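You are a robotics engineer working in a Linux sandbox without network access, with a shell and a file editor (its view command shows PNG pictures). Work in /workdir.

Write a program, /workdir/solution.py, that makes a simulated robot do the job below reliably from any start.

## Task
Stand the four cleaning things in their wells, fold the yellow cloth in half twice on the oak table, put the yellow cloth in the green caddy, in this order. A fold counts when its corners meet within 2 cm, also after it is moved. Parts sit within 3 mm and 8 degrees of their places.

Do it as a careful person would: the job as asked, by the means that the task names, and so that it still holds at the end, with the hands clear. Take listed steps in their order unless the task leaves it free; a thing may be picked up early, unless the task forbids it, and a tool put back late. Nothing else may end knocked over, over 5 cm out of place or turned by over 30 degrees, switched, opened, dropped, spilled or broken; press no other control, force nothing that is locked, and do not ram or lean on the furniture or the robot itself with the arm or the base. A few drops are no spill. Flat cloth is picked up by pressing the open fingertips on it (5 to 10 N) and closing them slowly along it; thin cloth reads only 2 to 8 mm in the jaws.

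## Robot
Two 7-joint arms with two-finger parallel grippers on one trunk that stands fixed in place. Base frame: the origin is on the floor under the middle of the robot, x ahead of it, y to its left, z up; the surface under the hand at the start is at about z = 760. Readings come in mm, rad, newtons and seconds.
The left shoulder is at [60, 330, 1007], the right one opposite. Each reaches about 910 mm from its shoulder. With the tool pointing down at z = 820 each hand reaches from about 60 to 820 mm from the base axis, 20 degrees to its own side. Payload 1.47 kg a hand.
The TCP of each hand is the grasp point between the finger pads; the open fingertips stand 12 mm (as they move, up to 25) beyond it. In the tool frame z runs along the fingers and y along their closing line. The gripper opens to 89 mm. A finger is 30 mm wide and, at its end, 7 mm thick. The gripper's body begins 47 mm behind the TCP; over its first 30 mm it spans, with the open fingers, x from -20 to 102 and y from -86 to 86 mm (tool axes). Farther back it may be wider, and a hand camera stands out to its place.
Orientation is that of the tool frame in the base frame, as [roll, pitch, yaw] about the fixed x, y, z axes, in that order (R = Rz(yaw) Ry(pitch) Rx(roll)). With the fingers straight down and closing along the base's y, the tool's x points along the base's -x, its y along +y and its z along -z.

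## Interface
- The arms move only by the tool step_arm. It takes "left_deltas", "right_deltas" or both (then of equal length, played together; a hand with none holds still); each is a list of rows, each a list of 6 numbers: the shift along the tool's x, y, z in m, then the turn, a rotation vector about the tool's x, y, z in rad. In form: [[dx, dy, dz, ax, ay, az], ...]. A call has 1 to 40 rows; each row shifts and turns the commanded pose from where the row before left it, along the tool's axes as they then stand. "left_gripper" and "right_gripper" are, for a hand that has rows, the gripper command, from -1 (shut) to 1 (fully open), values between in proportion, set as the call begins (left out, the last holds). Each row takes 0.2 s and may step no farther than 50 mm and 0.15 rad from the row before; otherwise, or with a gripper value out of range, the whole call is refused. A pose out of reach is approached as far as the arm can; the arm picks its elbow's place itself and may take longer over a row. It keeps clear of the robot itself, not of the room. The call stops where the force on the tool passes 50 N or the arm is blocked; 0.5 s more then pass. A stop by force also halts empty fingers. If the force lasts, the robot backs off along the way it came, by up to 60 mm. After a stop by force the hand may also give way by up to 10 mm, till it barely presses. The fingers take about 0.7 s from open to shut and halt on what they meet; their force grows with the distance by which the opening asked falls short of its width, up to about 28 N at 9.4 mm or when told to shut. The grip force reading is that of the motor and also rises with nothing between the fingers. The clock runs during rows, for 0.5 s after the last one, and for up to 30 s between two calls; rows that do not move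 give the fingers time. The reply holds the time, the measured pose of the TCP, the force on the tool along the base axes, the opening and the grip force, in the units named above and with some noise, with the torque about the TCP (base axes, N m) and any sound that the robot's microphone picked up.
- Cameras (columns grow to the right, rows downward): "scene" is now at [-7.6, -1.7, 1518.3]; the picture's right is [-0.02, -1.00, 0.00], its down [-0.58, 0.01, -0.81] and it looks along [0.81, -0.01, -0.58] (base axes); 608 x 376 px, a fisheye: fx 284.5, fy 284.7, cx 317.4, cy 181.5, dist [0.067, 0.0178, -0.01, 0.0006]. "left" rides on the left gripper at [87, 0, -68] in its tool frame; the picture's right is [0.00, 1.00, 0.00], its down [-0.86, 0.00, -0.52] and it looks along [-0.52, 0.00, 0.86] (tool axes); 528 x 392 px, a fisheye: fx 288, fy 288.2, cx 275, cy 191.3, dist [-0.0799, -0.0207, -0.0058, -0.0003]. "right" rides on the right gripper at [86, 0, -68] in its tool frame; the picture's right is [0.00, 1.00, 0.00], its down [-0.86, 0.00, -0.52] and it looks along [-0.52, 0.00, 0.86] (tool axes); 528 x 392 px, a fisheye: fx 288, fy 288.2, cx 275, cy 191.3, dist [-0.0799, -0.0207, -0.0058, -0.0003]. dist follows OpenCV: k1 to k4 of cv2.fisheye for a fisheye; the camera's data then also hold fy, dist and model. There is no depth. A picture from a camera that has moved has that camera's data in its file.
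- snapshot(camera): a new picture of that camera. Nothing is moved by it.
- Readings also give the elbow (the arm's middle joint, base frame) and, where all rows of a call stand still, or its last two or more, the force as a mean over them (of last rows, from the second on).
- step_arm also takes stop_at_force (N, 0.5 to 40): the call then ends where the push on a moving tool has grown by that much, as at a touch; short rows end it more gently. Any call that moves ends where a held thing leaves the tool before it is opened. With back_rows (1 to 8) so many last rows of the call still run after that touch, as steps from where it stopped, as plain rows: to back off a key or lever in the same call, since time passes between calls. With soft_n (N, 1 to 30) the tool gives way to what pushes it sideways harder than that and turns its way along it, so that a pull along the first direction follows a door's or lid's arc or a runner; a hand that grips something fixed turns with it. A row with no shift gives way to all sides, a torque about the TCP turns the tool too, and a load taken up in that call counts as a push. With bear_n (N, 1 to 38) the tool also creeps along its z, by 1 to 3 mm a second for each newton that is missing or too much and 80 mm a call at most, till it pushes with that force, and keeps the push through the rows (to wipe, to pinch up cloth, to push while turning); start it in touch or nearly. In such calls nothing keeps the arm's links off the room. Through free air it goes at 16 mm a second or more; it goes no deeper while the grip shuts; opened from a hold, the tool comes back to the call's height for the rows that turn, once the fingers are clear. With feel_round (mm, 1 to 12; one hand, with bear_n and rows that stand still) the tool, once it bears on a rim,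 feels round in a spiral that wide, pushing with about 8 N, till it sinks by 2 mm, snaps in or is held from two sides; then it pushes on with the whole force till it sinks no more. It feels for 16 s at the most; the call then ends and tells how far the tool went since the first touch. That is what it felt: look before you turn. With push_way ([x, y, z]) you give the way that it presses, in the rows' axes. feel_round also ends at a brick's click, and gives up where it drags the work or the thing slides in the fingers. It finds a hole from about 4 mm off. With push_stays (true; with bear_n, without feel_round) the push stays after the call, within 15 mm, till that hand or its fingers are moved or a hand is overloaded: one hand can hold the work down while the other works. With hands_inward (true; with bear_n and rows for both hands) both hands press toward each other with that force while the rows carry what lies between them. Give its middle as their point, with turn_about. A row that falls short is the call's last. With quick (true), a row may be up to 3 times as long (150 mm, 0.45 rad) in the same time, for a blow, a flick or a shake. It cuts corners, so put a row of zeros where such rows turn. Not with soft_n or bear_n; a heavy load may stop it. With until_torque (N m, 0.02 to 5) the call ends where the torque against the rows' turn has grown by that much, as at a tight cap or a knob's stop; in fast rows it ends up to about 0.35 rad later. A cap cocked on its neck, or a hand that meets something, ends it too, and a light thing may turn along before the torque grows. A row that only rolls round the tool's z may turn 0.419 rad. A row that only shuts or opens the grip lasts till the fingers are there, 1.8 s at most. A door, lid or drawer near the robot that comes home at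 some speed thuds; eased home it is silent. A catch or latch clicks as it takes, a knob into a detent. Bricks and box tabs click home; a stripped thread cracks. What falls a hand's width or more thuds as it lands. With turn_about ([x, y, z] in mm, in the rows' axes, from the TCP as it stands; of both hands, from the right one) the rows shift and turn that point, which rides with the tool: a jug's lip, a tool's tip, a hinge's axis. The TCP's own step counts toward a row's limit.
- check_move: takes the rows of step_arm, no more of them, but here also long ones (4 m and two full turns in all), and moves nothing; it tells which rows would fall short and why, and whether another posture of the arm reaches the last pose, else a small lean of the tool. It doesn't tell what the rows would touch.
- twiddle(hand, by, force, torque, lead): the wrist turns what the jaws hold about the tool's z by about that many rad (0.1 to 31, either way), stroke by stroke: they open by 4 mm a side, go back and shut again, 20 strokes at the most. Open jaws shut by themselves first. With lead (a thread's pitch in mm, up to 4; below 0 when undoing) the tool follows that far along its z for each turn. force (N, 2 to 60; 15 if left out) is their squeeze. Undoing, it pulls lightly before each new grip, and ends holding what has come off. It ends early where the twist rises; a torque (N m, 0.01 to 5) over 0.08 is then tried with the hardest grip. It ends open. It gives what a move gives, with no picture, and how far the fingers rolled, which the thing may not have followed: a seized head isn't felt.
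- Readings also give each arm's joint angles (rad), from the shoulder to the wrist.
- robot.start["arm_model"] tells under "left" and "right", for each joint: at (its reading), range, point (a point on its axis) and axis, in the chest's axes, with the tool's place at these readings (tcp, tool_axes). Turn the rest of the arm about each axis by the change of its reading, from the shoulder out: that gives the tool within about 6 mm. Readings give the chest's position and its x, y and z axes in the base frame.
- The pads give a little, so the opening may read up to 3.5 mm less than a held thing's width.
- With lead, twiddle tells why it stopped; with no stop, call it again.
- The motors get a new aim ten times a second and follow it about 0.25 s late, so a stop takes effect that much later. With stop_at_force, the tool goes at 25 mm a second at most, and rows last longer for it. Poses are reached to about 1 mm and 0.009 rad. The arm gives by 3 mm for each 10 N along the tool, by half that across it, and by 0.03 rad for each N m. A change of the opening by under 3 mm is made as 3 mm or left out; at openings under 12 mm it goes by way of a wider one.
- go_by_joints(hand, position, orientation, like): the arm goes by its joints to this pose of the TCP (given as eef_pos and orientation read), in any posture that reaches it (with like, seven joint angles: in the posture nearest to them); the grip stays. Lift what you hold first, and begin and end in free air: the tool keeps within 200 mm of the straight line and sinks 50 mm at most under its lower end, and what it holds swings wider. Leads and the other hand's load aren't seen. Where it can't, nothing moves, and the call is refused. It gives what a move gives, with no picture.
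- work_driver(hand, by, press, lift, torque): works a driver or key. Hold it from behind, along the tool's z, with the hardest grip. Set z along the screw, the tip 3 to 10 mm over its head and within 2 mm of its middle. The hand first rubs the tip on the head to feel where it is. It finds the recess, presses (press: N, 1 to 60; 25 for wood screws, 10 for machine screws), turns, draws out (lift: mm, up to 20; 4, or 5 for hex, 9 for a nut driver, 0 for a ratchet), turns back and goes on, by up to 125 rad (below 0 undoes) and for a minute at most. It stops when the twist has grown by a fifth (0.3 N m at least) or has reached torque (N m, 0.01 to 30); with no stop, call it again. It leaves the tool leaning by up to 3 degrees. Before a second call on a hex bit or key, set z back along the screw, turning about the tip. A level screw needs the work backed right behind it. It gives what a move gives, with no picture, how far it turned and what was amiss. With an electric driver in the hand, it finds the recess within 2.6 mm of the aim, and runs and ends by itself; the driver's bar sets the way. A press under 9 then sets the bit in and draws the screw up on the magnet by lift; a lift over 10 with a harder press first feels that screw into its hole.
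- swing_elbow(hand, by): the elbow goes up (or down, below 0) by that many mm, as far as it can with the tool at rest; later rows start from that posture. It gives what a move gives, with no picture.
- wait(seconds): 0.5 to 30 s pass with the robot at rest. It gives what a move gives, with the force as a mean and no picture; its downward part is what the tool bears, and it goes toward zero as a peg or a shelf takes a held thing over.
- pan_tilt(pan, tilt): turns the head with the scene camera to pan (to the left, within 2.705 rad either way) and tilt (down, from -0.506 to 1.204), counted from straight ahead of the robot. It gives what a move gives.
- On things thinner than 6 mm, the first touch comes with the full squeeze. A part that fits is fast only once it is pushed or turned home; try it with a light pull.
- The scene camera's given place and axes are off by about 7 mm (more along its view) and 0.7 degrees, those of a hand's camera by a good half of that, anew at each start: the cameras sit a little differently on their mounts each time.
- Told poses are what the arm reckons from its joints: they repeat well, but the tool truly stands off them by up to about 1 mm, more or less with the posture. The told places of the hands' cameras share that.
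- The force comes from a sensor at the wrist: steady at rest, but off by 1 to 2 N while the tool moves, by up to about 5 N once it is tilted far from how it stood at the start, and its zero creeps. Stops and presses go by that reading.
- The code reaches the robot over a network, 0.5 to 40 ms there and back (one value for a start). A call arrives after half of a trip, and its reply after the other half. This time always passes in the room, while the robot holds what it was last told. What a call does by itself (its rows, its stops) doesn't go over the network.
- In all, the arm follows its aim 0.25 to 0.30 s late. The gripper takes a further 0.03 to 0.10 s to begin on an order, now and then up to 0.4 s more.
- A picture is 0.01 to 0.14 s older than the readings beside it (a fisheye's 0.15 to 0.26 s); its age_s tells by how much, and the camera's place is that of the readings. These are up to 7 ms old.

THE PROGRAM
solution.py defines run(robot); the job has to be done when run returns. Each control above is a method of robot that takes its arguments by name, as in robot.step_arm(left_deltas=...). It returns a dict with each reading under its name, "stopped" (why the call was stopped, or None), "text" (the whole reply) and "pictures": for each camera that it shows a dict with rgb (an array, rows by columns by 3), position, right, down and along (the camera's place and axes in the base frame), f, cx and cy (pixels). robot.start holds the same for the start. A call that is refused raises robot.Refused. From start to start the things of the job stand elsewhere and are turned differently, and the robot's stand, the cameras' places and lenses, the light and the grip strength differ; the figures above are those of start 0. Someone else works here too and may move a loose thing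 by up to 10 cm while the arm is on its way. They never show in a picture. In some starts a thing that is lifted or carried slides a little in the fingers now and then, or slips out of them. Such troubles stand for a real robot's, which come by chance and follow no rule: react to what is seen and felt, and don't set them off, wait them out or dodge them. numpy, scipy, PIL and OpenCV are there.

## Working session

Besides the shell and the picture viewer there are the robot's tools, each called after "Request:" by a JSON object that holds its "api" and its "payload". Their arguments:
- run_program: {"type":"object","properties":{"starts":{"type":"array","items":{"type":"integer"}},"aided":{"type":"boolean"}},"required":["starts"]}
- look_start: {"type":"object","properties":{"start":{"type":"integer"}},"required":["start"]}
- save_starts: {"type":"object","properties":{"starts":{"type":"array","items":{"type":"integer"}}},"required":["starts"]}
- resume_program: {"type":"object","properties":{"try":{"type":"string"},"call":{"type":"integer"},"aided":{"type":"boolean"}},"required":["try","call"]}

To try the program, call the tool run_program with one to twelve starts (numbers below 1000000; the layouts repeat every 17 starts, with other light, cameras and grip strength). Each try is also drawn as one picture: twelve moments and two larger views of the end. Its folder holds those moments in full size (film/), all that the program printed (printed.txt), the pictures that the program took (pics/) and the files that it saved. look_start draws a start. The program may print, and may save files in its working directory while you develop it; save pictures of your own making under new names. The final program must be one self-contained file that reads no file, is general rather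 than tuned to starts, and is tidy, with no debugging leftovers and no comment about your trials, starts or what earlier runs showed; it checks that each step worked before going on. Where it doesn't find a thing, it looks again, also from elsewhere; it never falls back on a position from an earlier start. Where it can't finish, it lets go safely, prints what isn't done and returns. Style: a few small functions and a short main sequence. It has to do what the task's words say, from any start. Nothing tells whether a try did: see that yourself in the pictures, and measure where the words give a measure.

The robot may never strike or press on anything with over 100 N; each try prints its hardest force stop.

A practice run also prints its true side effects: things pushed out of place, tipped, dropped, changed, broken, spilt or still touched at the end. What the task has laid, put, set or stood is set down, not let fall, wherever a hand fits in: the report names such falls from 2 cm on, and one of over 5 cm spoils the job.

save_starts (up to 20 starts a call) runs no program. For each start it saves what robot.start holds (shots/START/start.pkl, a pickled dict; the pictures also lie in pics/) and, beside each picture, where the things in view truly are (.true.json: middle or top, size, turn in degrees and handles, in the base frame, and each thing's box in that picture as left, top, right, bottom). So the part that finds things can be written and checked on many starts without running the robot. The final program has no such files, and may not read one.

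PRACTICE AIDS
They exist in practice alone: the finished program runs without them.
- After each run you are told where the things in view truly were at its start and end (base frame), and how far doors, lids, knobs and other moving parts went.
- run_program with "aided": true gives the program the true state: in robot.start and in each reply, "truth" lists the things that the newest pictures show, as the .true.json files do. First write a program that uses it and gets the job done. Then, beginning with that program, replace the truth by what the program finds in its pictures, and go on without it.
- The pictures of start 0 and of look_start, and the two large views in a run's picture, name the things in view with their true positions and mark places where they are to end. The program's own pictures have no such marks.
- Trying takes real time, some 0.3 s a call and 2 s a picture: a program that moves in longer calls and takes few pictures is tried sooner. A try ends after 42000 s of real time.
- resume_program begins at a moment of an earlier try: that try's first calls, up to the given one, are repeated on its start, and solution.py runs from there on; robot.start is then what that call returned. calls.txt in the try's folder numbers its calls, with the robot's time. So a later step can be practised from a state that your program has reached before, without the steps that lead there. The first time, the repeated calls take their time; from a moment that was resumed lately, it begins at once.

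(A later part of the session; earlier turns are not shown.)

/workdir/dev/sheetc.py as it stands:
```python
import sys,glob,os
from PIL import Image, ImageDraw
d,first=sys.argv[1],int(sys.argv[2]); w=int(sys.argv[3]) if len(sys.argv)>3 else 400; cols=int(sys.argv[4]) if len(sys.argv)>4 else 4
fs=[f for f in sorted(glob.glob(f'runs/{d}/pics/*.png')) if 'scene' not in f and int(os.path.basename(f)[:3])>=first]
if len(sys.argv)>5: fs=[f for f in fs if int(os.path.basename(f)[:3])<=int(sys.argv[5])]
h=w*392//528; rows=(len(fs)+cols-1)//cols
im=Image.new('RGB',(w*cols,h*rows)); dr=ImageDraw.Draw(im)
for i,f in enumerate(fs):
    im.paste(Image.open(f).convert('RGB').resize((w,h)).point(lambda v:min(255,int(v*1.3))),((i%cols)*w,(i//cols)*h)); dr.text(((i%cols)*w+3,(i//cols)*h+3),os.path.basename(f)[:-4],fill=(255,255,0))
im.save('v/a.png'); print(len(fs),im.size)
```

Request:
{"api": "run_program", "payload": {"starts": [211,212,213,214,215,216,217,218,219,220,221,222], "aided": false}}

```text
start 211: the program ran to its end; ended at 439 s after 274 calls; force stops 0; side effects: none; picture: runs/105_start211/film.png
truly, at the start (base frame, mm): green caddy middle [597.0, 51.0, 773.0], turned -94.0 degrees; screen spray middle [697.0, 237.0, 818.0], turned 176.0 degrees; alcohol bottle middle [568.0, 318.0, 805.0], turned 33.0 degrees; swab tube middle [778.0, 268.0, 804.0], turned -141.0 degrees; lens brush middle [610.0, 215.0, 805.0], turned -107.0 degrees; yellow cloth middle [598.0, -306.0, 774.0], its own corners [[617.0, -236.0, 761.0], [557.0, -301.0, 761.0], [596.0, -440.0, 761.0], [692.0, -270.0, 761.0]], 25% lying open; green caddy top [595.0, 22.0, 764.0], turned -94.0 degrees; fan tester switch middle [755.0, -42.0, 788.0], turned to -9.0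 degrees (shut -9.0, open 9.0); fan tester middle [790.0, -50.0, 776.0], turned -90.0 degrees; mains connector middle [765.0, 73.0, 767.0], turned 0.0 degrees
truly, at the end (base frame, mm): green caddy middle [598.0, 51.0, 773.0], turned -94.0 degrees; screen spray middle [670.0, 141.0, 822.0], turned 179.0 degrees; alcohol bottle middle [616.0, 145.0, 809.0], turned 33.0 degrees; swab tube middle [567.0, 147.0, 808.0], turned -139.0 degrees; lens brush middle [526.0, 151.0, 809.0], turned -6.0 degrees; yellow cloth middle [599.0, 20.0, 772.0], its own corners [[533.0, -46.0, 765.0], [536.0, -40.0, 773.0], [530.0, -49.0, 771.0], [531.0, -50.0, 767.0]], 24% lying open; oak table top [970.0, -420.0, 760.0], turned -90.0 degrees; green caddy top [596.0, 22.0, 764.0], turned -94.0 degrees; cover screw middle [615.0, -738.0, 799.0], turned -94.0 degrees; cover screw middle [655.0, -741.0, 799.0], turned -94.0 degrees; mains connector middle [765.0, 73.0, 767.0], turned 0.0 degrees; fan tester switch middle [755.0, -42.0, 788.0], turned to -9.0 degrees (shut -9.0, open 9.0); parts dish middle [765.0, -590.0, 770.0], turned -90.0 degrees; brick cover middle [630.0, -815.0, 797.0], turned -94.0 degrees; fan tester middle [790.0, -50.0, 776.0], turned -90.0 degrees; load switch middle [879.0, 81.0, 818.0], turned to -9.0 degrees (shut -9.0, open 9.0)
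truly, parts that move: fan tester switch turns from -9 (shut) to 9 (open) degrees: -9 at the start, -9 to -9 on the way, -9 at the end; load switch turns from -9 (shut) to 9 (open) degrees: -9 at the start, -9 to -9 on the way, -9 at the end; current dial turns from 0 (shut) to 240 (open) degrees: -0 at the start, -0 to -0 on the way, -0 at the end; power block switch turns from -9 (shut) to 9 (open) degrees: -9 at the start, -9 to -9 on the way, -9 at the end; blower rotor turns from 0 (shut) to 360 (open) degrees: 0 at the start, 0 to 0 on the way, 0 at the end; quiet fan rotor turns from 0 (shut) to 360 (open) degrees: 0 at the start, 0 to 0 on the way, 0 at the end
Done.

start 212: the program ran to its end; ended at 416 s after 258 calls; force stops 0; side effects: none; picture: runs/105_start212/film.png
truly, at the start (base frame, mm): green caddy middle [640.0, 100.0, 773.0], turned -86.0 degrees; screen spray middle [625.0, 379.0, 818.0], turned 126.0 degrees; alcohol bottle middle [735.0, 457.0, 805.0], turned -103.0 degrees; swab tube middle [537.0, 500.0, 804.0], turned 22.0 degrees; lens brush middle [742.0, 324.0, 805.0], turned -67.0 degrees; yellow cloth middle [684.0, -161.0, 776.0], its own corners [[696.0, -92.0, 765.0], [648.0, -161.0, 761.0], [687.0, -288.0, 767.0], [781.0, -112.0, 761.0]], 25% lying open; green caddy top [642.0, 71.0, 764.0], turned -86.0 degrees
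truly, at the end (base frame, mm): green caddy middle [641.0, 100.0, 773.0], turned -87.0 degrees; screen spray middle [702.0, 198.0, 822.0], turned 127.0 degrees; alcohol bottle middle [647.0, 195.0, 809.0], turned -110.0 degrees; swab tube middle [599.0, 191.0, 808.0], turned 13.0 degrees; lens brush middle [557.0, 190.0, 809.0], turned -72.0 degrees; yellow cloth middle [646.0, 69.0, 771.0], its own corners [[586.0, -4.0, 767.0], [594.0, -1.0, 771.0], [587.0, -9.0, 771.0], [584.0, -6.0, 770.0]], 24% lying open; oak table top [1020.0, -320.0, 760.0], turned -90.0 degrees; green caddy top [643.0, 71.0, 764.0], turned -87.0 degrees; cover screw middle [665.0, -638.0, 799.0], turned -94.0 degrees; cover screw middle [705.0, -641.0, 799.0], turned -94.0 degrees; cross screwdriver middle [555.0, -730.0, 775.0], turned -88.0 degrees; brick cover middle [680.0, -715.0, 797.0], turned -94.0 degrees; fan tester switch middle [805.0, 58.0, 788.0], turned to -9.0 degrees (shut -9.0, open 9.0); mains connector middle [815.0, 174.0, 767.0], turned 0.0 degrees; grey power brick middle [680.0, -715.0, 777.0], turned -94.0 degrees; cover screw middle [655.0, -789.0, 799.0], turned -94.0 degrees
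truly, parts that move: fan tester switch turns from -9 (shut) to 9 (open) degrees: -9 at the start, -9 to -9 on the way, -9 at the end; current dial turns from 0 (shut) to 240 (open) degrees: -0 at the start, -0 to -0 on the way, -0 at the end; load switch turns from -9 (shut) to 9 (open) degrees: -9 at the start, -9 to -9 on the way, -9 at the end; quiet fan rotor turns from 0 (shut) to 360 (open) degrees: 0 at the start, 0 to 0 on the way, 0 at the end
Done.

start 213: the program ran to its end; ended at 666 s after 431 calls; force stops 0; side effects: none; picture: runs/105_start213/film.png
truly, at the start (base frame, mm): green caddy middle [589.0, 88.0, 773.0], turned -104.0 degrees; screen spray middle [508.0, 404.0, 818.0], turned 110.0 degrees; alcohol bottle middle [564.0, 286.0, 805.0], turned -66.0 degrees; swab tube middle [493.0, 274.0, 804.0], turned 23.0 degrees; lens brush middle [748.0, 410.0, 805.0], turned -86.0 degrees; yellow cloth middle [632.0, -227.0, 776.0], its own corners [[602.0, -156.0, 761.0], [595.0, -242.0, 761.0], [652.0, -354.0, 775.0], [689.0, -143.0, 761.0]], 26% lying open; green caddy top [582.0, 60.0, 764.0], turned -104.0 degrees; fan tester switch middle [755.0, 8.0, 788.0], turned to -9.0 degrees (shut -9.0, open 9.0); fan tester middle [790.0, 0.0, 776.0], turned -90.0 degrees
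truly, at the end (base frame, mm): green caddy middle [592.0, 86.0, 773.0], turned -105.0 degrees; screen spray middle [681.0, 161.0, 822.0], turned 87.0 degrees; alcohol bottle middle [627.0, 175.0, 809.0], turned -25.0 degrees; swab tube middle [581.0, 187.0, 808.0], turned 32.0 degrees; lens brush middle [541.0, 197.0, 809.0], turned -160.0 degrees; yellow cloth middle [589.0, 57.0, 773.0], its own corners [[517.0, 3.0, 765.0], [515.0, 8.0, 772.0], [507.0, -1.0, 769.0], [513.0, 0.0, 766.0]], 24% lying open; oak table top [970.0, -370.0, 760.0], turned -90.0 degrees; green caddy top [585.0, 58.0, 764.0], turned -105.0 degrees; cover screw middle [615.0, -688.0, 799.0], turned -94.0 degrees; cover screw middle [655.0, -691.0, 799.0], turned -94.0 degrees; brick cover middle [630.0, -765.0, 797.0], turned -94.0 degrees; mains connector middle [765.0, 124.0, 767.0], turned 0.0 degrees; fan tester switch middle [755.0, 8.0, 788.0], turned to -9.0 degrees (shut -9.0, open 9.0); cross screwdriver middle [505.0, -780.0, 775.0], turned -88.0 degrees; grey power brick middle [630.0, -765.0, 777.0], turned -94.0 degrees; parts dish middle [765.0, -540.0, 770.0], turned -90.0 degrees
truly, parts that move: fan tester switch turns from -9 (shut) to 9 (open) degrees: -9 at the start, -9 to -9 on the way, -9 at the end; current dial turns from 0 (shut) to 240 (open) degrees: -0 at the start, -0 to -0 on the way, -0 at the end; load switch turns from -9 (shut) to 9 (open) degrees: -9 at the start, -9 to -9 on the way, -9 at the end
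Done.

start 214: the program ran to its end; ended at 438 s after 274 calls; force stops 0; side effects: none; picture: runs/105_start214/film.png
truly, at the start (base frame, mm): green caddy middle [552.0, 147.0, 773.0], turned -91.0 degrees; screen spray middle [729.0, 434.0, 818.0], turned 142.0 degrees; alcohol bottle middle [712.0, 151.0, 805.0], turned 37.0 degrees; swab tube middle [567.0, 341.0, 804.0], turned -79.0 degrees; lens brush middle [691.0, 222.0, 805.0], turned -98.0 degrees; yellow cloth middle [577.0, -186.0, 776.0], its own corners [[580.0, -130.0, 769.0], [535.0, -189.0, 761.0], [580.0, -310.0, 761.0], [661.0, -107.0, 761.0]], 27% lying open; green caddy top [551.0, 118.0, 764.0], turned -91.0 degrees
truly, at the end (base frame, mm): green caddy middle [553.0, 147.0, 773.0], turned -91.0 degrees; screen spray middle [621.0, 240.0, 822.0], turned 132.0 degrees; alcohol bottle middle [565.0, 242.0, 809.0], turned 53.0 degrees; swab tube middle [518.0, 242.0, 808.0], turned -83.0 degrees; lens brush middle [476.0, 243.0, 809.0], turned 175.0 degrees; yellow cloth middle [554.0, 119.0, 774.0], its own corners [[494.0, 48.0, 765.0], [503.0, 52.0, 771.0], [489.0, 45.0, 769.0], [488.0, 52.0, 766.0]], 22% lying open; oak table top [970.0, -370.0, 760.0], turned -90.0 degrees; green caddy top [552.0, 118.0, 764.0], turned -91.0 degrees; cover screw middle [615.0, -688.0, 799.0], turned -94.0 degrees; cover screw middle [655.0, -691.0, 799.0], turned -94.0 degrees; brick cover middle [630.0, -765.0, 797.0], turned -94.0 degrees; cross screwdriver middle [505.0, -780.0, 775.0], turned -88.0 degrees; grey power brick middle [630.0, -765.0, 777.0], turned -94.0 degrees; parts dish middle [765.0, -540.0, 770.0], turned -90.0 degrees; mains connector middle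 [765.0, 123.0, 767.0], turned 0.0 degrees; cover screw middle [605.0, -840.0, 799.0], turned -94.0 degrees
truly, parts that move: fan tester switch turns from -9 (shut) to 9 (open) degrees: -9 at the start, -9 to -9 on the way, -9 at the end; current dial turns from 0 (shut) to 240 (open) degrees: -0 at the start, -0 to -0 on the way, -0 at the end; load switch turns from -9 (shut) to 9 (open) degrees: -9 at the start, -9 to -9 on the way, -9 at the end
Done.

start 215: the program ran to its end; ended at 422 s after 254 calls; force stops 0; side effects: none; picture: runs/105_start215/film.png
truly, at the start (base frame, mm): green caddy middle [575.0, 162.0, 773.0], turned 114.0 degrees; screen spray middle [506.0, 408.0, 818.0], turned -118.0 degrees; alcohol bottle middle [600.0, 359.0, 805.0], turned -151.0 degrees; swab tube middle [781.0, 446.0, 804.0], turned 82.0 degrees; lens brush middle [683.0, 392.0, 805.0], turned -90.0 degrees; yellow cloth middle [594.0, -161.0, 776.0], its own corners [[600.0, -95.0, 771.0], [562.0, -157.0, 761.0], [595.0, -280.0, 761.0], [678.0, -93.0, 761.0]], 25% lying open; green caddy top [563.0, 189.0, 764.0], turned 114.0 degrees
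truly, at the end (base frame, mm): green caddy middle [575.0, 162.0, 773.0], turned 114.0 degrees; screen spray middle [554.0, 49.0, 822.0], turned -157.0 degrees; alcohol bottle middle [604.0, 72.0, 809.0], turned -110.0 degrees; swab tube middle [647.0, 92.0, 808.0], turned 95.0 degrees; lens brush middle [686.0, 108.0, 809.0], turned -74.0 degrees; yellow cloth middle [564.0, 194.0, 771.0], its own corners [[533.0, 105.0, 765.0], [538.0, 107.0, 773.0], [535.0, 98.0, 771.0], [533.0, 102.0, 767.0]], 25% lying open; oak table top [970.0, -370.0, 760.0], turned -90.0 degrees; green caddy top [563.0, 188.0, 764.0], turned 114.0 degrees; cover screw middle [615.0, -688.0, 799.0], turned -94.0 degrees; cover screw middle [655.0, -691.0, 799.0], turned -94.0 degrees; brick cover middle [630.0, -765.0, 797.0], turned -94.0 degrees; cross screwdriver middle [505.0, -780.0, 775.0], turned -88.0 degrees; grey power brick middle [630.0, -765.0, 777.0], turned -94.0 degrees; parts dish middle [765.0, -540.0, 770.0], turned -90.0 degrees; mains connector middle [765.0, 124.0, 767.0], turned 0.0 degrees; cover screw middle [605.0, -839.0, 799.0], turned -94.0 degrees
truly, parts that move: fan tester switch turns from -9 (shut) to 9 (open) degrees: -9 at the start, -9 to -9 on the way, -9 at the end; current dial turns from 0 (shut) to 240 (open) degrees: -0 at the start, -0 to -0 on the way, -0 at the end; load switch turns from -9 (shut) to 9 (open) degrees: -9 at the start, -9 to -9 on the way, -9 at the end; power block switch turns from -9 (shut) to 9 (open) degrees: -9 at the start, -9 to -9 on the way, -9 at the end
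Done.

start 216: the program ran to its end; ended at 469 s after 287 calls; force stops 0; side effects: none; picture: runs/105_start216/film.png
truly, at the start (base frame, mm): green caddy middle [568.0, -21.0, 773.0], turned -81.0 degrees; screen spray middle [751.0, 321.0, 818.0], turned 107.0 degrees; alcohol bottle middle [546.0, 352.0, 805.0], turned 34.0 degrees; swab tube middle [536.0, 206.0, 804.0], turned 127.0 degrees; lens brush middle [669.0, 215.0, 805.0], turned -100.0 degrees; yellow cloth middle [608.0, -329.0, 776.0], its own corners [[602.0, -260.0, 770.0], [571.0, -327.0, 761.0], [608.0, -451.0, 764.0], [700.0, -263.0, 761.0]], 27% lying open; green caddy top [573.0, -50.0, 764.0], turned -81.0 degrees; fan tester switch middle [755.0, -42.0, 788.0], turned to -9.0 degrees (shut -9.0, open 9.0)
truly, at the end (base frame, mm): green caddy middle [568.0, -21.0, 773.0], turned -81.0 degrees; screen spray middle [618.0, 82.0, 822.0], turned 122.0 degrees; alcohol bottle middle [564.0, 73.0, 809.0], turned 40.0 degrees; swab tube middle [516.0, 65.0, 808.0], turned 147.0 degrees; lens brush middle [476.0, 58.0, 809.0], turned -106.0 degrees; yellow cloth middle [578.0, -61.0, 773.0], its own corners [[516.0, -131.0, 765.0], [515.0, -119.0, 774.0], [507.0, -126.0, 772.0], [511.0, -130.0, 766.0]], 24% lying open; oak table top [970.0, -420.0, 760.0], turned -90.0 degrees; green caddy top [573.0, -50.0, 764.0], turned -81.0 degrees; cover screw middle [615.0, -738.0, 799.0], turned -94.0 degrees; cover screw middle [655.0, -741.0, 799.0], turned -94.0 degrees; fan tester switch middle [755.0, -42.0, 788.0], turned to -9.0 degrees (shut -9.0, open 9.0); mains connector middle [765.0, 73.0, 767.0], turned 0.0 degrees; parts dish middle [765.0, -590.0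, 770.0], turned -90.0 degrees; fan tester middle [790.0, -50.0, 776.0], turned -90.0 degrees; brick cover middle [630.0, -815.0, 797.0], turned -94.0 degrees; cross screwdriver middle [505.0, -830.0, 775.0], turned -88.0 degrees
truly, parts that move: fan tester switch turns from -9 (shut) to 9 (open) degrees: -9 at the start, -9 to -9 on the way, -9 at the end; current dial turns from 0 (shut) to 240 (open) degrees: -0 at the start, -0 to -0 on the way, -0 at the end; load switch turns from -9 (shut) to 9 (open) degrees: -9 at the start, -9 to -9 on the way, -9 at the end; power block switch turns from -9 (shut) to 9 (open) degrees: -9 at the start, -9 to -9 on the way, -9 at the end; blower rotor turns from 0 (shut) to 360 (open) degrees: 0 at the start, 0 to 0 on the way, 0 at the end
Done.

start 217: the program ran to its end; ended at 414 s after 256 calls; force stops 0; side effects: none; picture: runs/105_start217/film.png
truly, at the start (base frame, mm): green caddy middle [546.0, 8.0, 773.0], turned -89.0 degrees; screen spray middle [439.0, 278.0, 818.0], turned 171.0 degrees; alcohol bottle middle [774.0, 129.0, 805.0], turned 175.0 degrees; swab tube middle [584.0, 246.0, 804.0], turned 39.0 degrees; lens brush middle [687.0, 153.0, 805.0], turned -61.0 degrees; yellow cloth middle [590.0, -317.0, 776.0], its own corners [[612.0, -248.0, 761.0], [553.0, -302.0, 761.0], [550.0, -438.0, 761.0], [698.0, -287.0, 761.0]], 27% lying open; green caddy top [546.0, -21.0, 764.0], turned -89.0 degrees; fan tester switch middle [705.0, -92.0, 788.0], turned to -9.0 degrees (shut -9.0, open 9.0); fan tester middle [740.0, -100.0, 776.0], turned -90.0 degrees; mains connector middle [715.0, 23.0, 767.0], turned 0.0 degrees; fan tester battery middle [782.0, -100.0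, 771.0], turned -90.0 degrees; current dial middle [827.0, -27.0, 825.0], turned to -0.0 degrees (shut 0.0, open 240.0)
truly, at the end (base frame, mm): green caddy middle [546.0, 8.0, 773.0], turned -89.0 degrees; screen spray middle [612.0, 102.0, 822.0], turned -178.0 degrees; alcohol bottle middle [555.0, 102.0, 809.0], turned -168.0 degrees; swab tube middle [508.0, 101.0, 808.0], turned 48.0 degrees; lens brush middle [467.0, 101.0, 809.0], turned -41.0 degrees; yellow cloth middle [548.0, -26.0, 775.0], its own corners [[487.0, -90.0, 765.0], [483.0, -84.0, 773.0], [478.0, -95.0, 771.0], [484.0, -91.0, 767.0]], 23% lying open; oak table top [920.0, -470.0, 760.0], turned -90.0 degrees; green caddy top [547.0, -21.0, 764.0], turned -89.0 degrees; mains connector middle [715.0, 23.0, 767.0], turned 0.0 degrees; parts dish middle [715.0, -640.0, 770.0], turned -90.0 degrees; cover screw middle [565.0, -788.0, 799.0], turned -94.0 degrees; cover screw middle [605.0, -791.0, 799.0], turned -94.0 degrees; fan tester switch middle [705.0, -92.0, 788.0], turned to -9.0 degrees (shut -9.0, open 9.0); fan tester middle [740.0, -100.0, 776.0], turned -90.0 degrees; load switch middle [829.0, 31.0, 818.0], turned to -9.0 degrees (shut -9.0, open 9.0); current dial middle [827.0, -27.0, 825.0], turned to -0.0 degrees (shut 0.0, open 240.0)
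truly, parts that move: fan tester switch turns from -9 (shut) to 9 (open) degrees: -9 at the start, -9 to -9 on the way, -9 at the end; current dial turns from 0 (shut) to 240 (open) degrees: -0 at the start, -0 to -0 on the way, -0 at the end; load switch turns from -9 (shut) to 9 (open) degrees: -9 at the start, -9 to -9 on the way, -9 at the end; quiet fan rotor turns from 0 (shut) to 360 (open) degrees: 0 at the start, 0 to 0 on the way, 0 at the end; blower rotor turns from 0 (shut) to 360 (open) degrees: 0 at the start, 0 to 0 on the way, 0 at the end
Done.

start 218: the program ran to its end; ended at 521 s after 325 calls; force stops 0; side effects: none; picture: runs/105_start218/film.png
truly, at the start (base frame, mm): green caddy middle [554.0, 6.0, 773.0], turned 180.0 degrees; screen spray middle [444.0, 238.0, 818.0], turned 29.0 degrees; alcohol bottle middle [561.0, 195.0, 805.0], turned -46.0 degrees; swab tube middle [701.0, 206.0, 804.0], turned 26.0 degrees; lens brush middle [645.0, 172.0, 805.0], turned -75.0 degrees; yellow cloth middle [550.0, -303.0, 774.0], its own corners [[583.0, -238.0, 767.0], [514.0, -280.0, 761.0], [488.0, -410.0, 761.0], [656.0, -278.0, 761.0]], 28% lying open; green caddy top [525.0, 6.0, 764.0], turned 180.0 degrees; mains connector middle [715.0, -26.0, 767.0], turned 0.0 degrees; fan tester switch middle [705.0, -142.0, 788.0], turned to -9.0 degrees (shut -9.0, open 9.0)
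truly, at the end (base frame, mm): green caddy middle [555.0, 6.0, 773.0], turned 180.0 degrees; screen spray middle [648.0, -61.0, 822.0], turned -43.0 degrees; alcohol bottle middle [649.0, -6.0, 809.0], turned -122.0 degrees; swab tube middle [649.0, 42.0, 808.0], turned -49.0 degrees; lens brush middle [649.0, 83.0, 809.0], turned 55.0 degrees; yellow cloth middle [517.0, 30.0, 773.0], its own corners [[469.0, 99.0, 781.0], [470.0, 97.0, 790.0], [467.0, 100.0, 791.0], [469.0, 99.0, 787.0]], 24% lying open; oak table top [920.0, -520.0, 760.0], turned -90.0 degrees; green caddy top [526.0, 6.0, 764.0], turned 180.0 degrees; mains connector middle [715.0, -26.0, 767.0], turned 0.0 degrees; parts dish middle [715.0, -690.0, 770.0], turned -90.0 degrees; fan tester switch middle [705.0, -142.0, 788.0], turned to -9.0 degrees (shut -9.0, open 9.0); cover screw middle [565.0, -838.0, 799.0], turned -94.0 degrees; load switch middle [829.0, -19.0, 818.0], turned to -9.0 degrees (shut -9.0, open 9.0); cover screw middle [605.0, -841.0, 799.0], turned -94.0 degrees; current dial middle [827.0, -77.0, 825.0], turned to -0.0 degrees (shut 0.0, open 240.0); fan tester middle [740.0, -150.0, 776.0], turned -90.0 degrees
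truly, parts that move: fan tester switch turns from -9 (shut) to 9 (open) degrees: -9 at the start, -9 to -9 on the way, -9 at the end; load switch turns from -9 (shut) to 9 (open) degrees: -9 at the start, -9 to -9 on the way, -9 at the end; current dial turns from 0 (shut) to 240 (open) degrees: -0 at the start, -0 to -0 on the way, -0 at the end; power block switch turns from -9 (shut) to 9 (open) degrees: -9 at the start, -9 to -9 on the way, -9 at the end; quiet fan rotor turns from 0 (shut) to 360 (open) degrees: 0 at the start, 0 to 0 on the way, 0 at the end
Done.

start 219: the program ran to its end; ended at 447 s after 281 calls; force stops 0; side effects: none; picture: runs/105_start219/film.png
truly, at the start (base frame, mm): green caddy middle [571.0, 46.0, 773.0], turned -87.0 degrees; screen spray middle [623.0, 341.0, 818.0], turned 77.0 degrees; alcohol bottle middle [567.0, 255.0, 805.0], turned 153.0 degrees; swab tube middle [761.0, 267.0, 804.0], turned -140.0 degrees; lens brush middle [802.0, 322.0, 805.0], turned -115.0 degrees; yellow cloth middle [579.0, -235.0, 776.0], its own corners [[555.0, -160.0, 761.0], [535.0, -248.0, 761.0], [624.0, -363.0, 761.0], [650.0, -136.0, 761.0]], 29% lying open; green caddy top [573.0, 17.0, 764.0], turned -87.0 degrees
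truly, at the end (base frame, mm): green caddy middle [572.0, 46.0, 773.0], turned -87.0 degrees; screen spray middle [635.0, 143.0, 822.0], turned 76.0 degrees; alcohol bottle middle [579.0, 140.0, 809.0], turned -132.0 degrees; swab tube middle [531.0, 138.0, 808.0], turned -131.0 degrees; lens brush middle [491.0, 137.0, 809.0], turned 168.0 degrees; yellow cloth middle [575.0, 12.0, 771.0], its own corners [[515.0, -59.0, 765.0], [510.0, -49.0, 774.0], [503.0, -59.0, 770.0], [509.0, -61.0, 767.0]], 25% lying open; oak table top [970.0, -420.0, 760.0], turned -90.0 degrees; green caddy top [574.0, 17.0, 764.0], turned -87.0 degrees; cover screw middle [615.0, -738.0, 799.0], turned -94.0 degrees; cover screw middle [655.0, -741.0, 799.0], turned -94.0 degrees; mains connector middle [765.0, 73.0, 767.0], turned 0.0 degrees; fan tester switch middle [755.0, -42.0, 788.0], turned to -9.0 degrees (shut -9.0, open 9.0); parts dish middle [765.0, -590.0, 770.0], turned -90.0 degrees; brick cover middle [630.0, -815.0, 797.0], turned -94.0 degrees; cross screwdriver middle [505.0, -830.0, 775.0], turned -88.0 degrees; fan tester middle [790.0, -50.0, 776.0], turned -90.0 degrees
truly, parts that move: load switch turns from -9 (shut) to 9 (open) degrees: -9 at the start, -9 to -9 on the way, -9 at the end; fan tester switch turns from -9 (shut) to 9 (open) degrees: -9 at the start, -9 to -9 on the way, -9 at the end; current dial turns from 0 (shut) to 240 (open) degrees: -0 at the start, -0 to -0 on the way, -0 at the end; power block switch turns from -9 (shut) to 9 (open) degrees: -9 at the start, -9 to -9 on the way, -9 at the end
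Done.

start 220: the program ran to its end; ended at 407 s after 254 calls; force stops 0; side effects: none; picture: runs/105_start220/film.png
truly, at the start (base frame, mm): green caddy middle [585.0, 153.0, 773.0], turned -90.0 degrees; screen spray middle [722.0, 419.0, 818.0], turned 24.0 degrees; alcohol bottle middle [572.0, 388.0, 805.0], turned 172.0 degrees; swab tube middle [737.0, 303.0, 804.0], turned 143.0 degrees; lens brush middle [657.0, 381.0, 805.0], turned -113.0 degrees; yellow cloth middle [564.0, -162.0, 775.0], its own corners [[593.0, -96.0, 765.0], [531.0, -148.0, 761.0], [517.0, -283.0, 761.0], [671.0, -125.0, 761.0]], 29% lying open; green caddy top [585.0, 124.0, 764.0], turned -90.0 degrees; fan tester switch middle [755.0, 8.0, 788.0], turned to -9.0 degrees (shut -9.0, open 9.0); fan tester middle [790.0, 0.0, 776.0], turned -90.0 degrees
truly, at the end (base frame, mm): green caddy middle [586.0, 153.0, 773.0], turned -90.0 degrees; screen spray middle [653.0, 247.0, 822.0], turned 15.0 degrees; alcohol bottle middle [597.0, 248.0, 809.0], turned 165.0 degrees; swab tube middle [550.0, 248.0, 808.0], turned 170.0 degrees; lens brush middle [508.0, 248.0, 809.0], turned 9.0 degrees; yellow cloth middle [587.0, 122.0, 772.0], its own corners [[523.0, 50.0, 767.0], [528.0, 58.0, 771.0], [521.0, 50.0, 770.0], [521.0, 50.0, 769.0]], 24% lying open; oak table top [970.0, -370.0, 760.0], turned -90.0 degrees; green caddy top [586.0, 124.0, 764.0], turned -90.0 degrees; cover screw middle [615.0, -688.0, 799.0], turned -94.0 degrees; cover screw middle [655.0, -691.0, 799.0], turned -94.0 degrees; brick cover middle [630.0, -765.0, 797.0], turned -94.0 degrees; cross screwdriver middle [505.0, -780.0, 775.0], turned -88.0 degrees; mains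 connector middle [765.0, 123.0, 767.0], turned 0.0 degrees; grey power brick middle [630.0, -765.0, 777.0], turned -94.0 degrees; parts dish middle [765.0, -540.0, 770.0], turned -90.0 degrees; fan tester switch middle [755.0, 8.0, 788.0], turned to -9.0 degrees (shut -9.0, open 9.0)
truly, parts that move: fan tester switch turns from -9 (shut) to 9 (open) degrees: -9 at the start, -9 to -9 on the way, -9 at the end; load switch turns from -9 (shut) to 9 (open) degrees: -9 at the start, -9 to -9 on the way, -9 at the end; current dial turns from 0 (shut) to 240 (open) degrees: -0 at the start, -0 to -0 on the way, -0 at the end
Done.

start 221: the program ran to its end; ended at 431 s after 269 calls; force stops 0; side effects: none; picture: runs/105_start221/film.png
truly, at the start (base frame, mm): green caddy middle [556.0, 246.0, 773.0], turned -87.0 degrees; screen spray middle [718.0, 230.0, 818.0], turned 180.0 degrees; alcohol bottle middle [601.0, 478.0, 805.0], turned -126.0 degrees; swab tube middle [761.0, 455.0, 804.0], turned 131.0 degrees; lens brush middle [615.0, 419.0, 805.0], turned -114.0 degrees; yellow cloth middle [586.0, -190.0, 775.0], its own corners [[614.0, -122.0, 767.0], [551.0, -170.0, 761.0], [543.0, -313.0, 761.0], [700.0, -167.0, 762.0]], 27% lying open; green caddy top [557.0, 217.0, 764.0], turned -87.0 degrees
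truly, at the end (base frame, mm): green caddy middle [556.0, 245.0, 773.0], turned -88.0 degrees; screen spray middle [619.0, 342.0, 822.0], turned -170.0 degrees; alcohol bottle middle [564.0, 339.0, 809.0], turned -145.0 degrees; swab tube middle [516.0, 338.0, 808.0], turned 124.0 degrees; lens brush middle [475.0, 336.0, 809.0], turned -45.0 degrees; yellow cloth middle [560.0, 218.0, 773.0], its own corners [[502.0, 143.0, 766.0], [503.0, 152.0, 772.0], [491.0, 145.0, 771.0], [502.0, 143.0, 768.0]], 23% lying open; green caddy top [558.0, 216.0, 764.0], turned -88.0 degrees; cover screw middle [615.0, -638.0, 799.0], turned -94.0 degrees; cover screw middle [655.0, -641.0, 799.0], turned -94.0 degrees; brick cover middle [630.0, -715.0, 797.0], turned -94.0 degrees; cross screwdriver middle [505.0, -730.0, 775.0], turned -88.0 degrees; grey power brick middle [630.0, -715.0, 777.0], turned -94.0 degrees; cover screw middle [605.0, -790.0, 799.0], turned -94.0 degrees; cover screw middle [644.0, -792.0, 799.0], turned -94.0 degrees; parts dish middle [765.0, -490.0, 770.0], turned -90.0 degrees; mains connector middle [765.0, 173.0, 767.0], turned 0.0 degrees
truly, parts that move: fan tester switch turns from -9 (shut) to 9 (open) degrees: -9 at the start, -9 to -9 on the way, -9 at the end; load switch turns from -9 (shut) to 9 (open) degrees: -9 at the start, -9 to -9 on the way, -9 at the end; current dial turns from 0 (shut) to 240 (open) degrees: -0 at the start, -0 to -0 on the way, -0 at the end; blower rotor turns from 0 (shut) to 360 (open) degrees: 0 at the start, 0 to 0 on the way, 0 at the end; quiet fan rotor turns from 0 (shut) to 360 (open) degrees: 0 at the start, 0 to 0 on the way, 0 at the end
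Done.

start 222: the program ran to its end; ended at 467 s after 298 calls; force stops 0; side effects: none; picture: runs/105_start222/film.png
truly, at the start (base frame, mm): green caddy middle [561.0, 137.0, 773.0], turned 74.0 degrees; screen spray middle [745.0, 388.0, 818.0], turned -130.0 degrees; alcohol bottle middle [471.0, 366.0, 805.0], turned 39.0 degrees; swab tube middle [521.0, 478.0, 804.0], turned 45.0 degrees; lens brush middle [592.0, 329.0, 805.0], turned -108.0 degrees; yellow cloth middle [640.0, -189.0, 777.0], its own corners [[630.0, -119.0, 775.0], [603.0, -195.0, 761.0], [634.0, -328.0, 761.0], [720.0, -107.0, 761.0]], 31% lying open; green caddy top [569.0, 165.0, 764.0], turned 74.0 degrees; fan tester switch middle [755.0, 58.0, 788.0], turned to -9.0 degrees (shut -9.0, open 9.0); fan tester middle [791.0, 50.0, 776.0], turned -90.0 degrees
truly, at the end (base frame, mm): green caddy middle [561.0, 137.0, 773.0], turned 74.0 degrees; screen spray middle [471.0, 64.0, 822.0], turned -163.0 degrees; alcohol bottle middle [523.0, 50.0, 809.0], turned 11.0 degrees; swab tube middle [570.0, 36.0, 808.0], turned 7.0 degrees; lens brush middle [609.0, 24.0, 809.0], turned -128.0 degrees; yellow cloth middle [584.0, -154.0, 763.0], its own corners [[435.0, -91.0, 761.0], [722.0, -91.0, 761.0], [729.0, -85.0, 761.0], [438.0, -87.0, 762.0]], 49% lying open; green caddy top [569.0, 165.0, 764.0], turned 74.0 degrees; fan tester switch middle [755.0, 58.0, 788.0], turned to -9.0 degrees (shut -9.0, open 9.0); fan tester middle [791.0, 50.0, 776.0], turned -90.0 degrees; base cover middle [891.0, -269.0, 800.0], turned -94.0 degrees; fan tester battery middle [832.0, 50.0, 771.0], turned -90.0 degrees; power brick middle [891.0, -275.0, 780.0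], turned -94.0 degrees; cross screwdriver middle [953.0, -161.0, 773.0], turned -29.0 degrees; current dial middle [877.0, 123.0, 825.0], turned to -0.0 degrees (shut 0.0, open 240.0); parts dish middle [765.0, -490.0, 770.0], turned -90.0 degrees; quiet fan middle [969.0, -74.0, 765.0], turned 93.0 degrees
truly, parts that move: fan tester switch turns from -9 (shut) to 9 (open) degrees: -9 at the start, -9 to -9 on the way, -9 at the end; current dial turns from 0 (shut) to 240 (open) degrees: -0 at the start, -0 to -0 on the way, -0 at the end; load switch turns from -9 (shut) to 9 (open) degrees: -9 at the start, -9 to -9 on the way, -9 at the end; quiet fan rotor turns from 0 (shut) to 360 (open) degrees: 0 at the start, 0 to 0 on the way, 0 at the end
Not done: the second fold, putting the cloth in the caddy (its layers cannot be gripped).
```

```bash
cd /workdir; for s in 218 222; do ls runs/105_start$s/pics/*.png | xargs -n1 basename | tail -22 | tr '\n' ' '; echo; done; grep snapshot runs/105_start222/calls.txt | tail -14 | tr '\n' ';'; echo; grep snapshot runs/105_start218/calls.txt | tail -14 | tr '\n' ';'; n=$(ls runs/105_start222/pics/*.png | xargs -n1 basename | tail -12 | head -1 | cut -c1-3); python3 dev/sheetc.py 105_start222 $((10#$n)) 400 4; cp v/a.png v/b.png; n=$(ls runs/105_start218/pics/*.png | xargs -n1 basename | tail -8 | head -1 | cut -c1-3); python3 dev/sheetc.py 105_start218 $((10#$n)) 400 4
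```

```text
158_left.png 170_right.png 197_right.png 206_left.png 219_right.png 223_right.png 234_right.png 237_right.png 257_right.png 267_right.png 276_left.png 278_right.png 297_right.png 305_right.png 313_right.png 323_left.png 332_right.png 335_right.png 342_right.png 353_left.png 361_left.png 368_left.png 
109_left.png 115_left.png 119_left.png 123_left.png 130_left.png 136_right.png 139_right.png 149_right.png 153_right.png 158_left.png 169_right.png 199_right.png 208_left.png 210_right.png 229_right.png 237_right.png 257_right.png 265_right.png 285_right.png 293_right.png 312_right.png 320_right.png 
129 183.2 s snapshot;134 189.4 s snapshot;143 204.7 s snapshot;170 242.1 s snapshot;178 257.9 s snapshot;180 258.9 s snapshot;198 282.2 s snapshot;205 295.5 s snapshot;223 332.1 s snapshot;230 343.6 s snapshot;248 377.3 s snapshot;256 390.0 s snapshot;273 422.5 s snapshot;281 435.5 s snapshot;
221 339.3 s snapshot;231 356.9 s snapshot;239 372.1 s snapshot;241 373.2 s snapshot;259 396.8 s snapshot;266 410.6 s snapshot;274 423.1 s snapshot;283 441.1 s snapshot;291 454.2 s snapshot;294 456.3 s snapshot;301 470.5 s snapshot;311 489.0 s snapshot;318 506.1 s snapshot;325 521.4 s snapshot;12 (1600, 888)
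8 (1600, 592)
```

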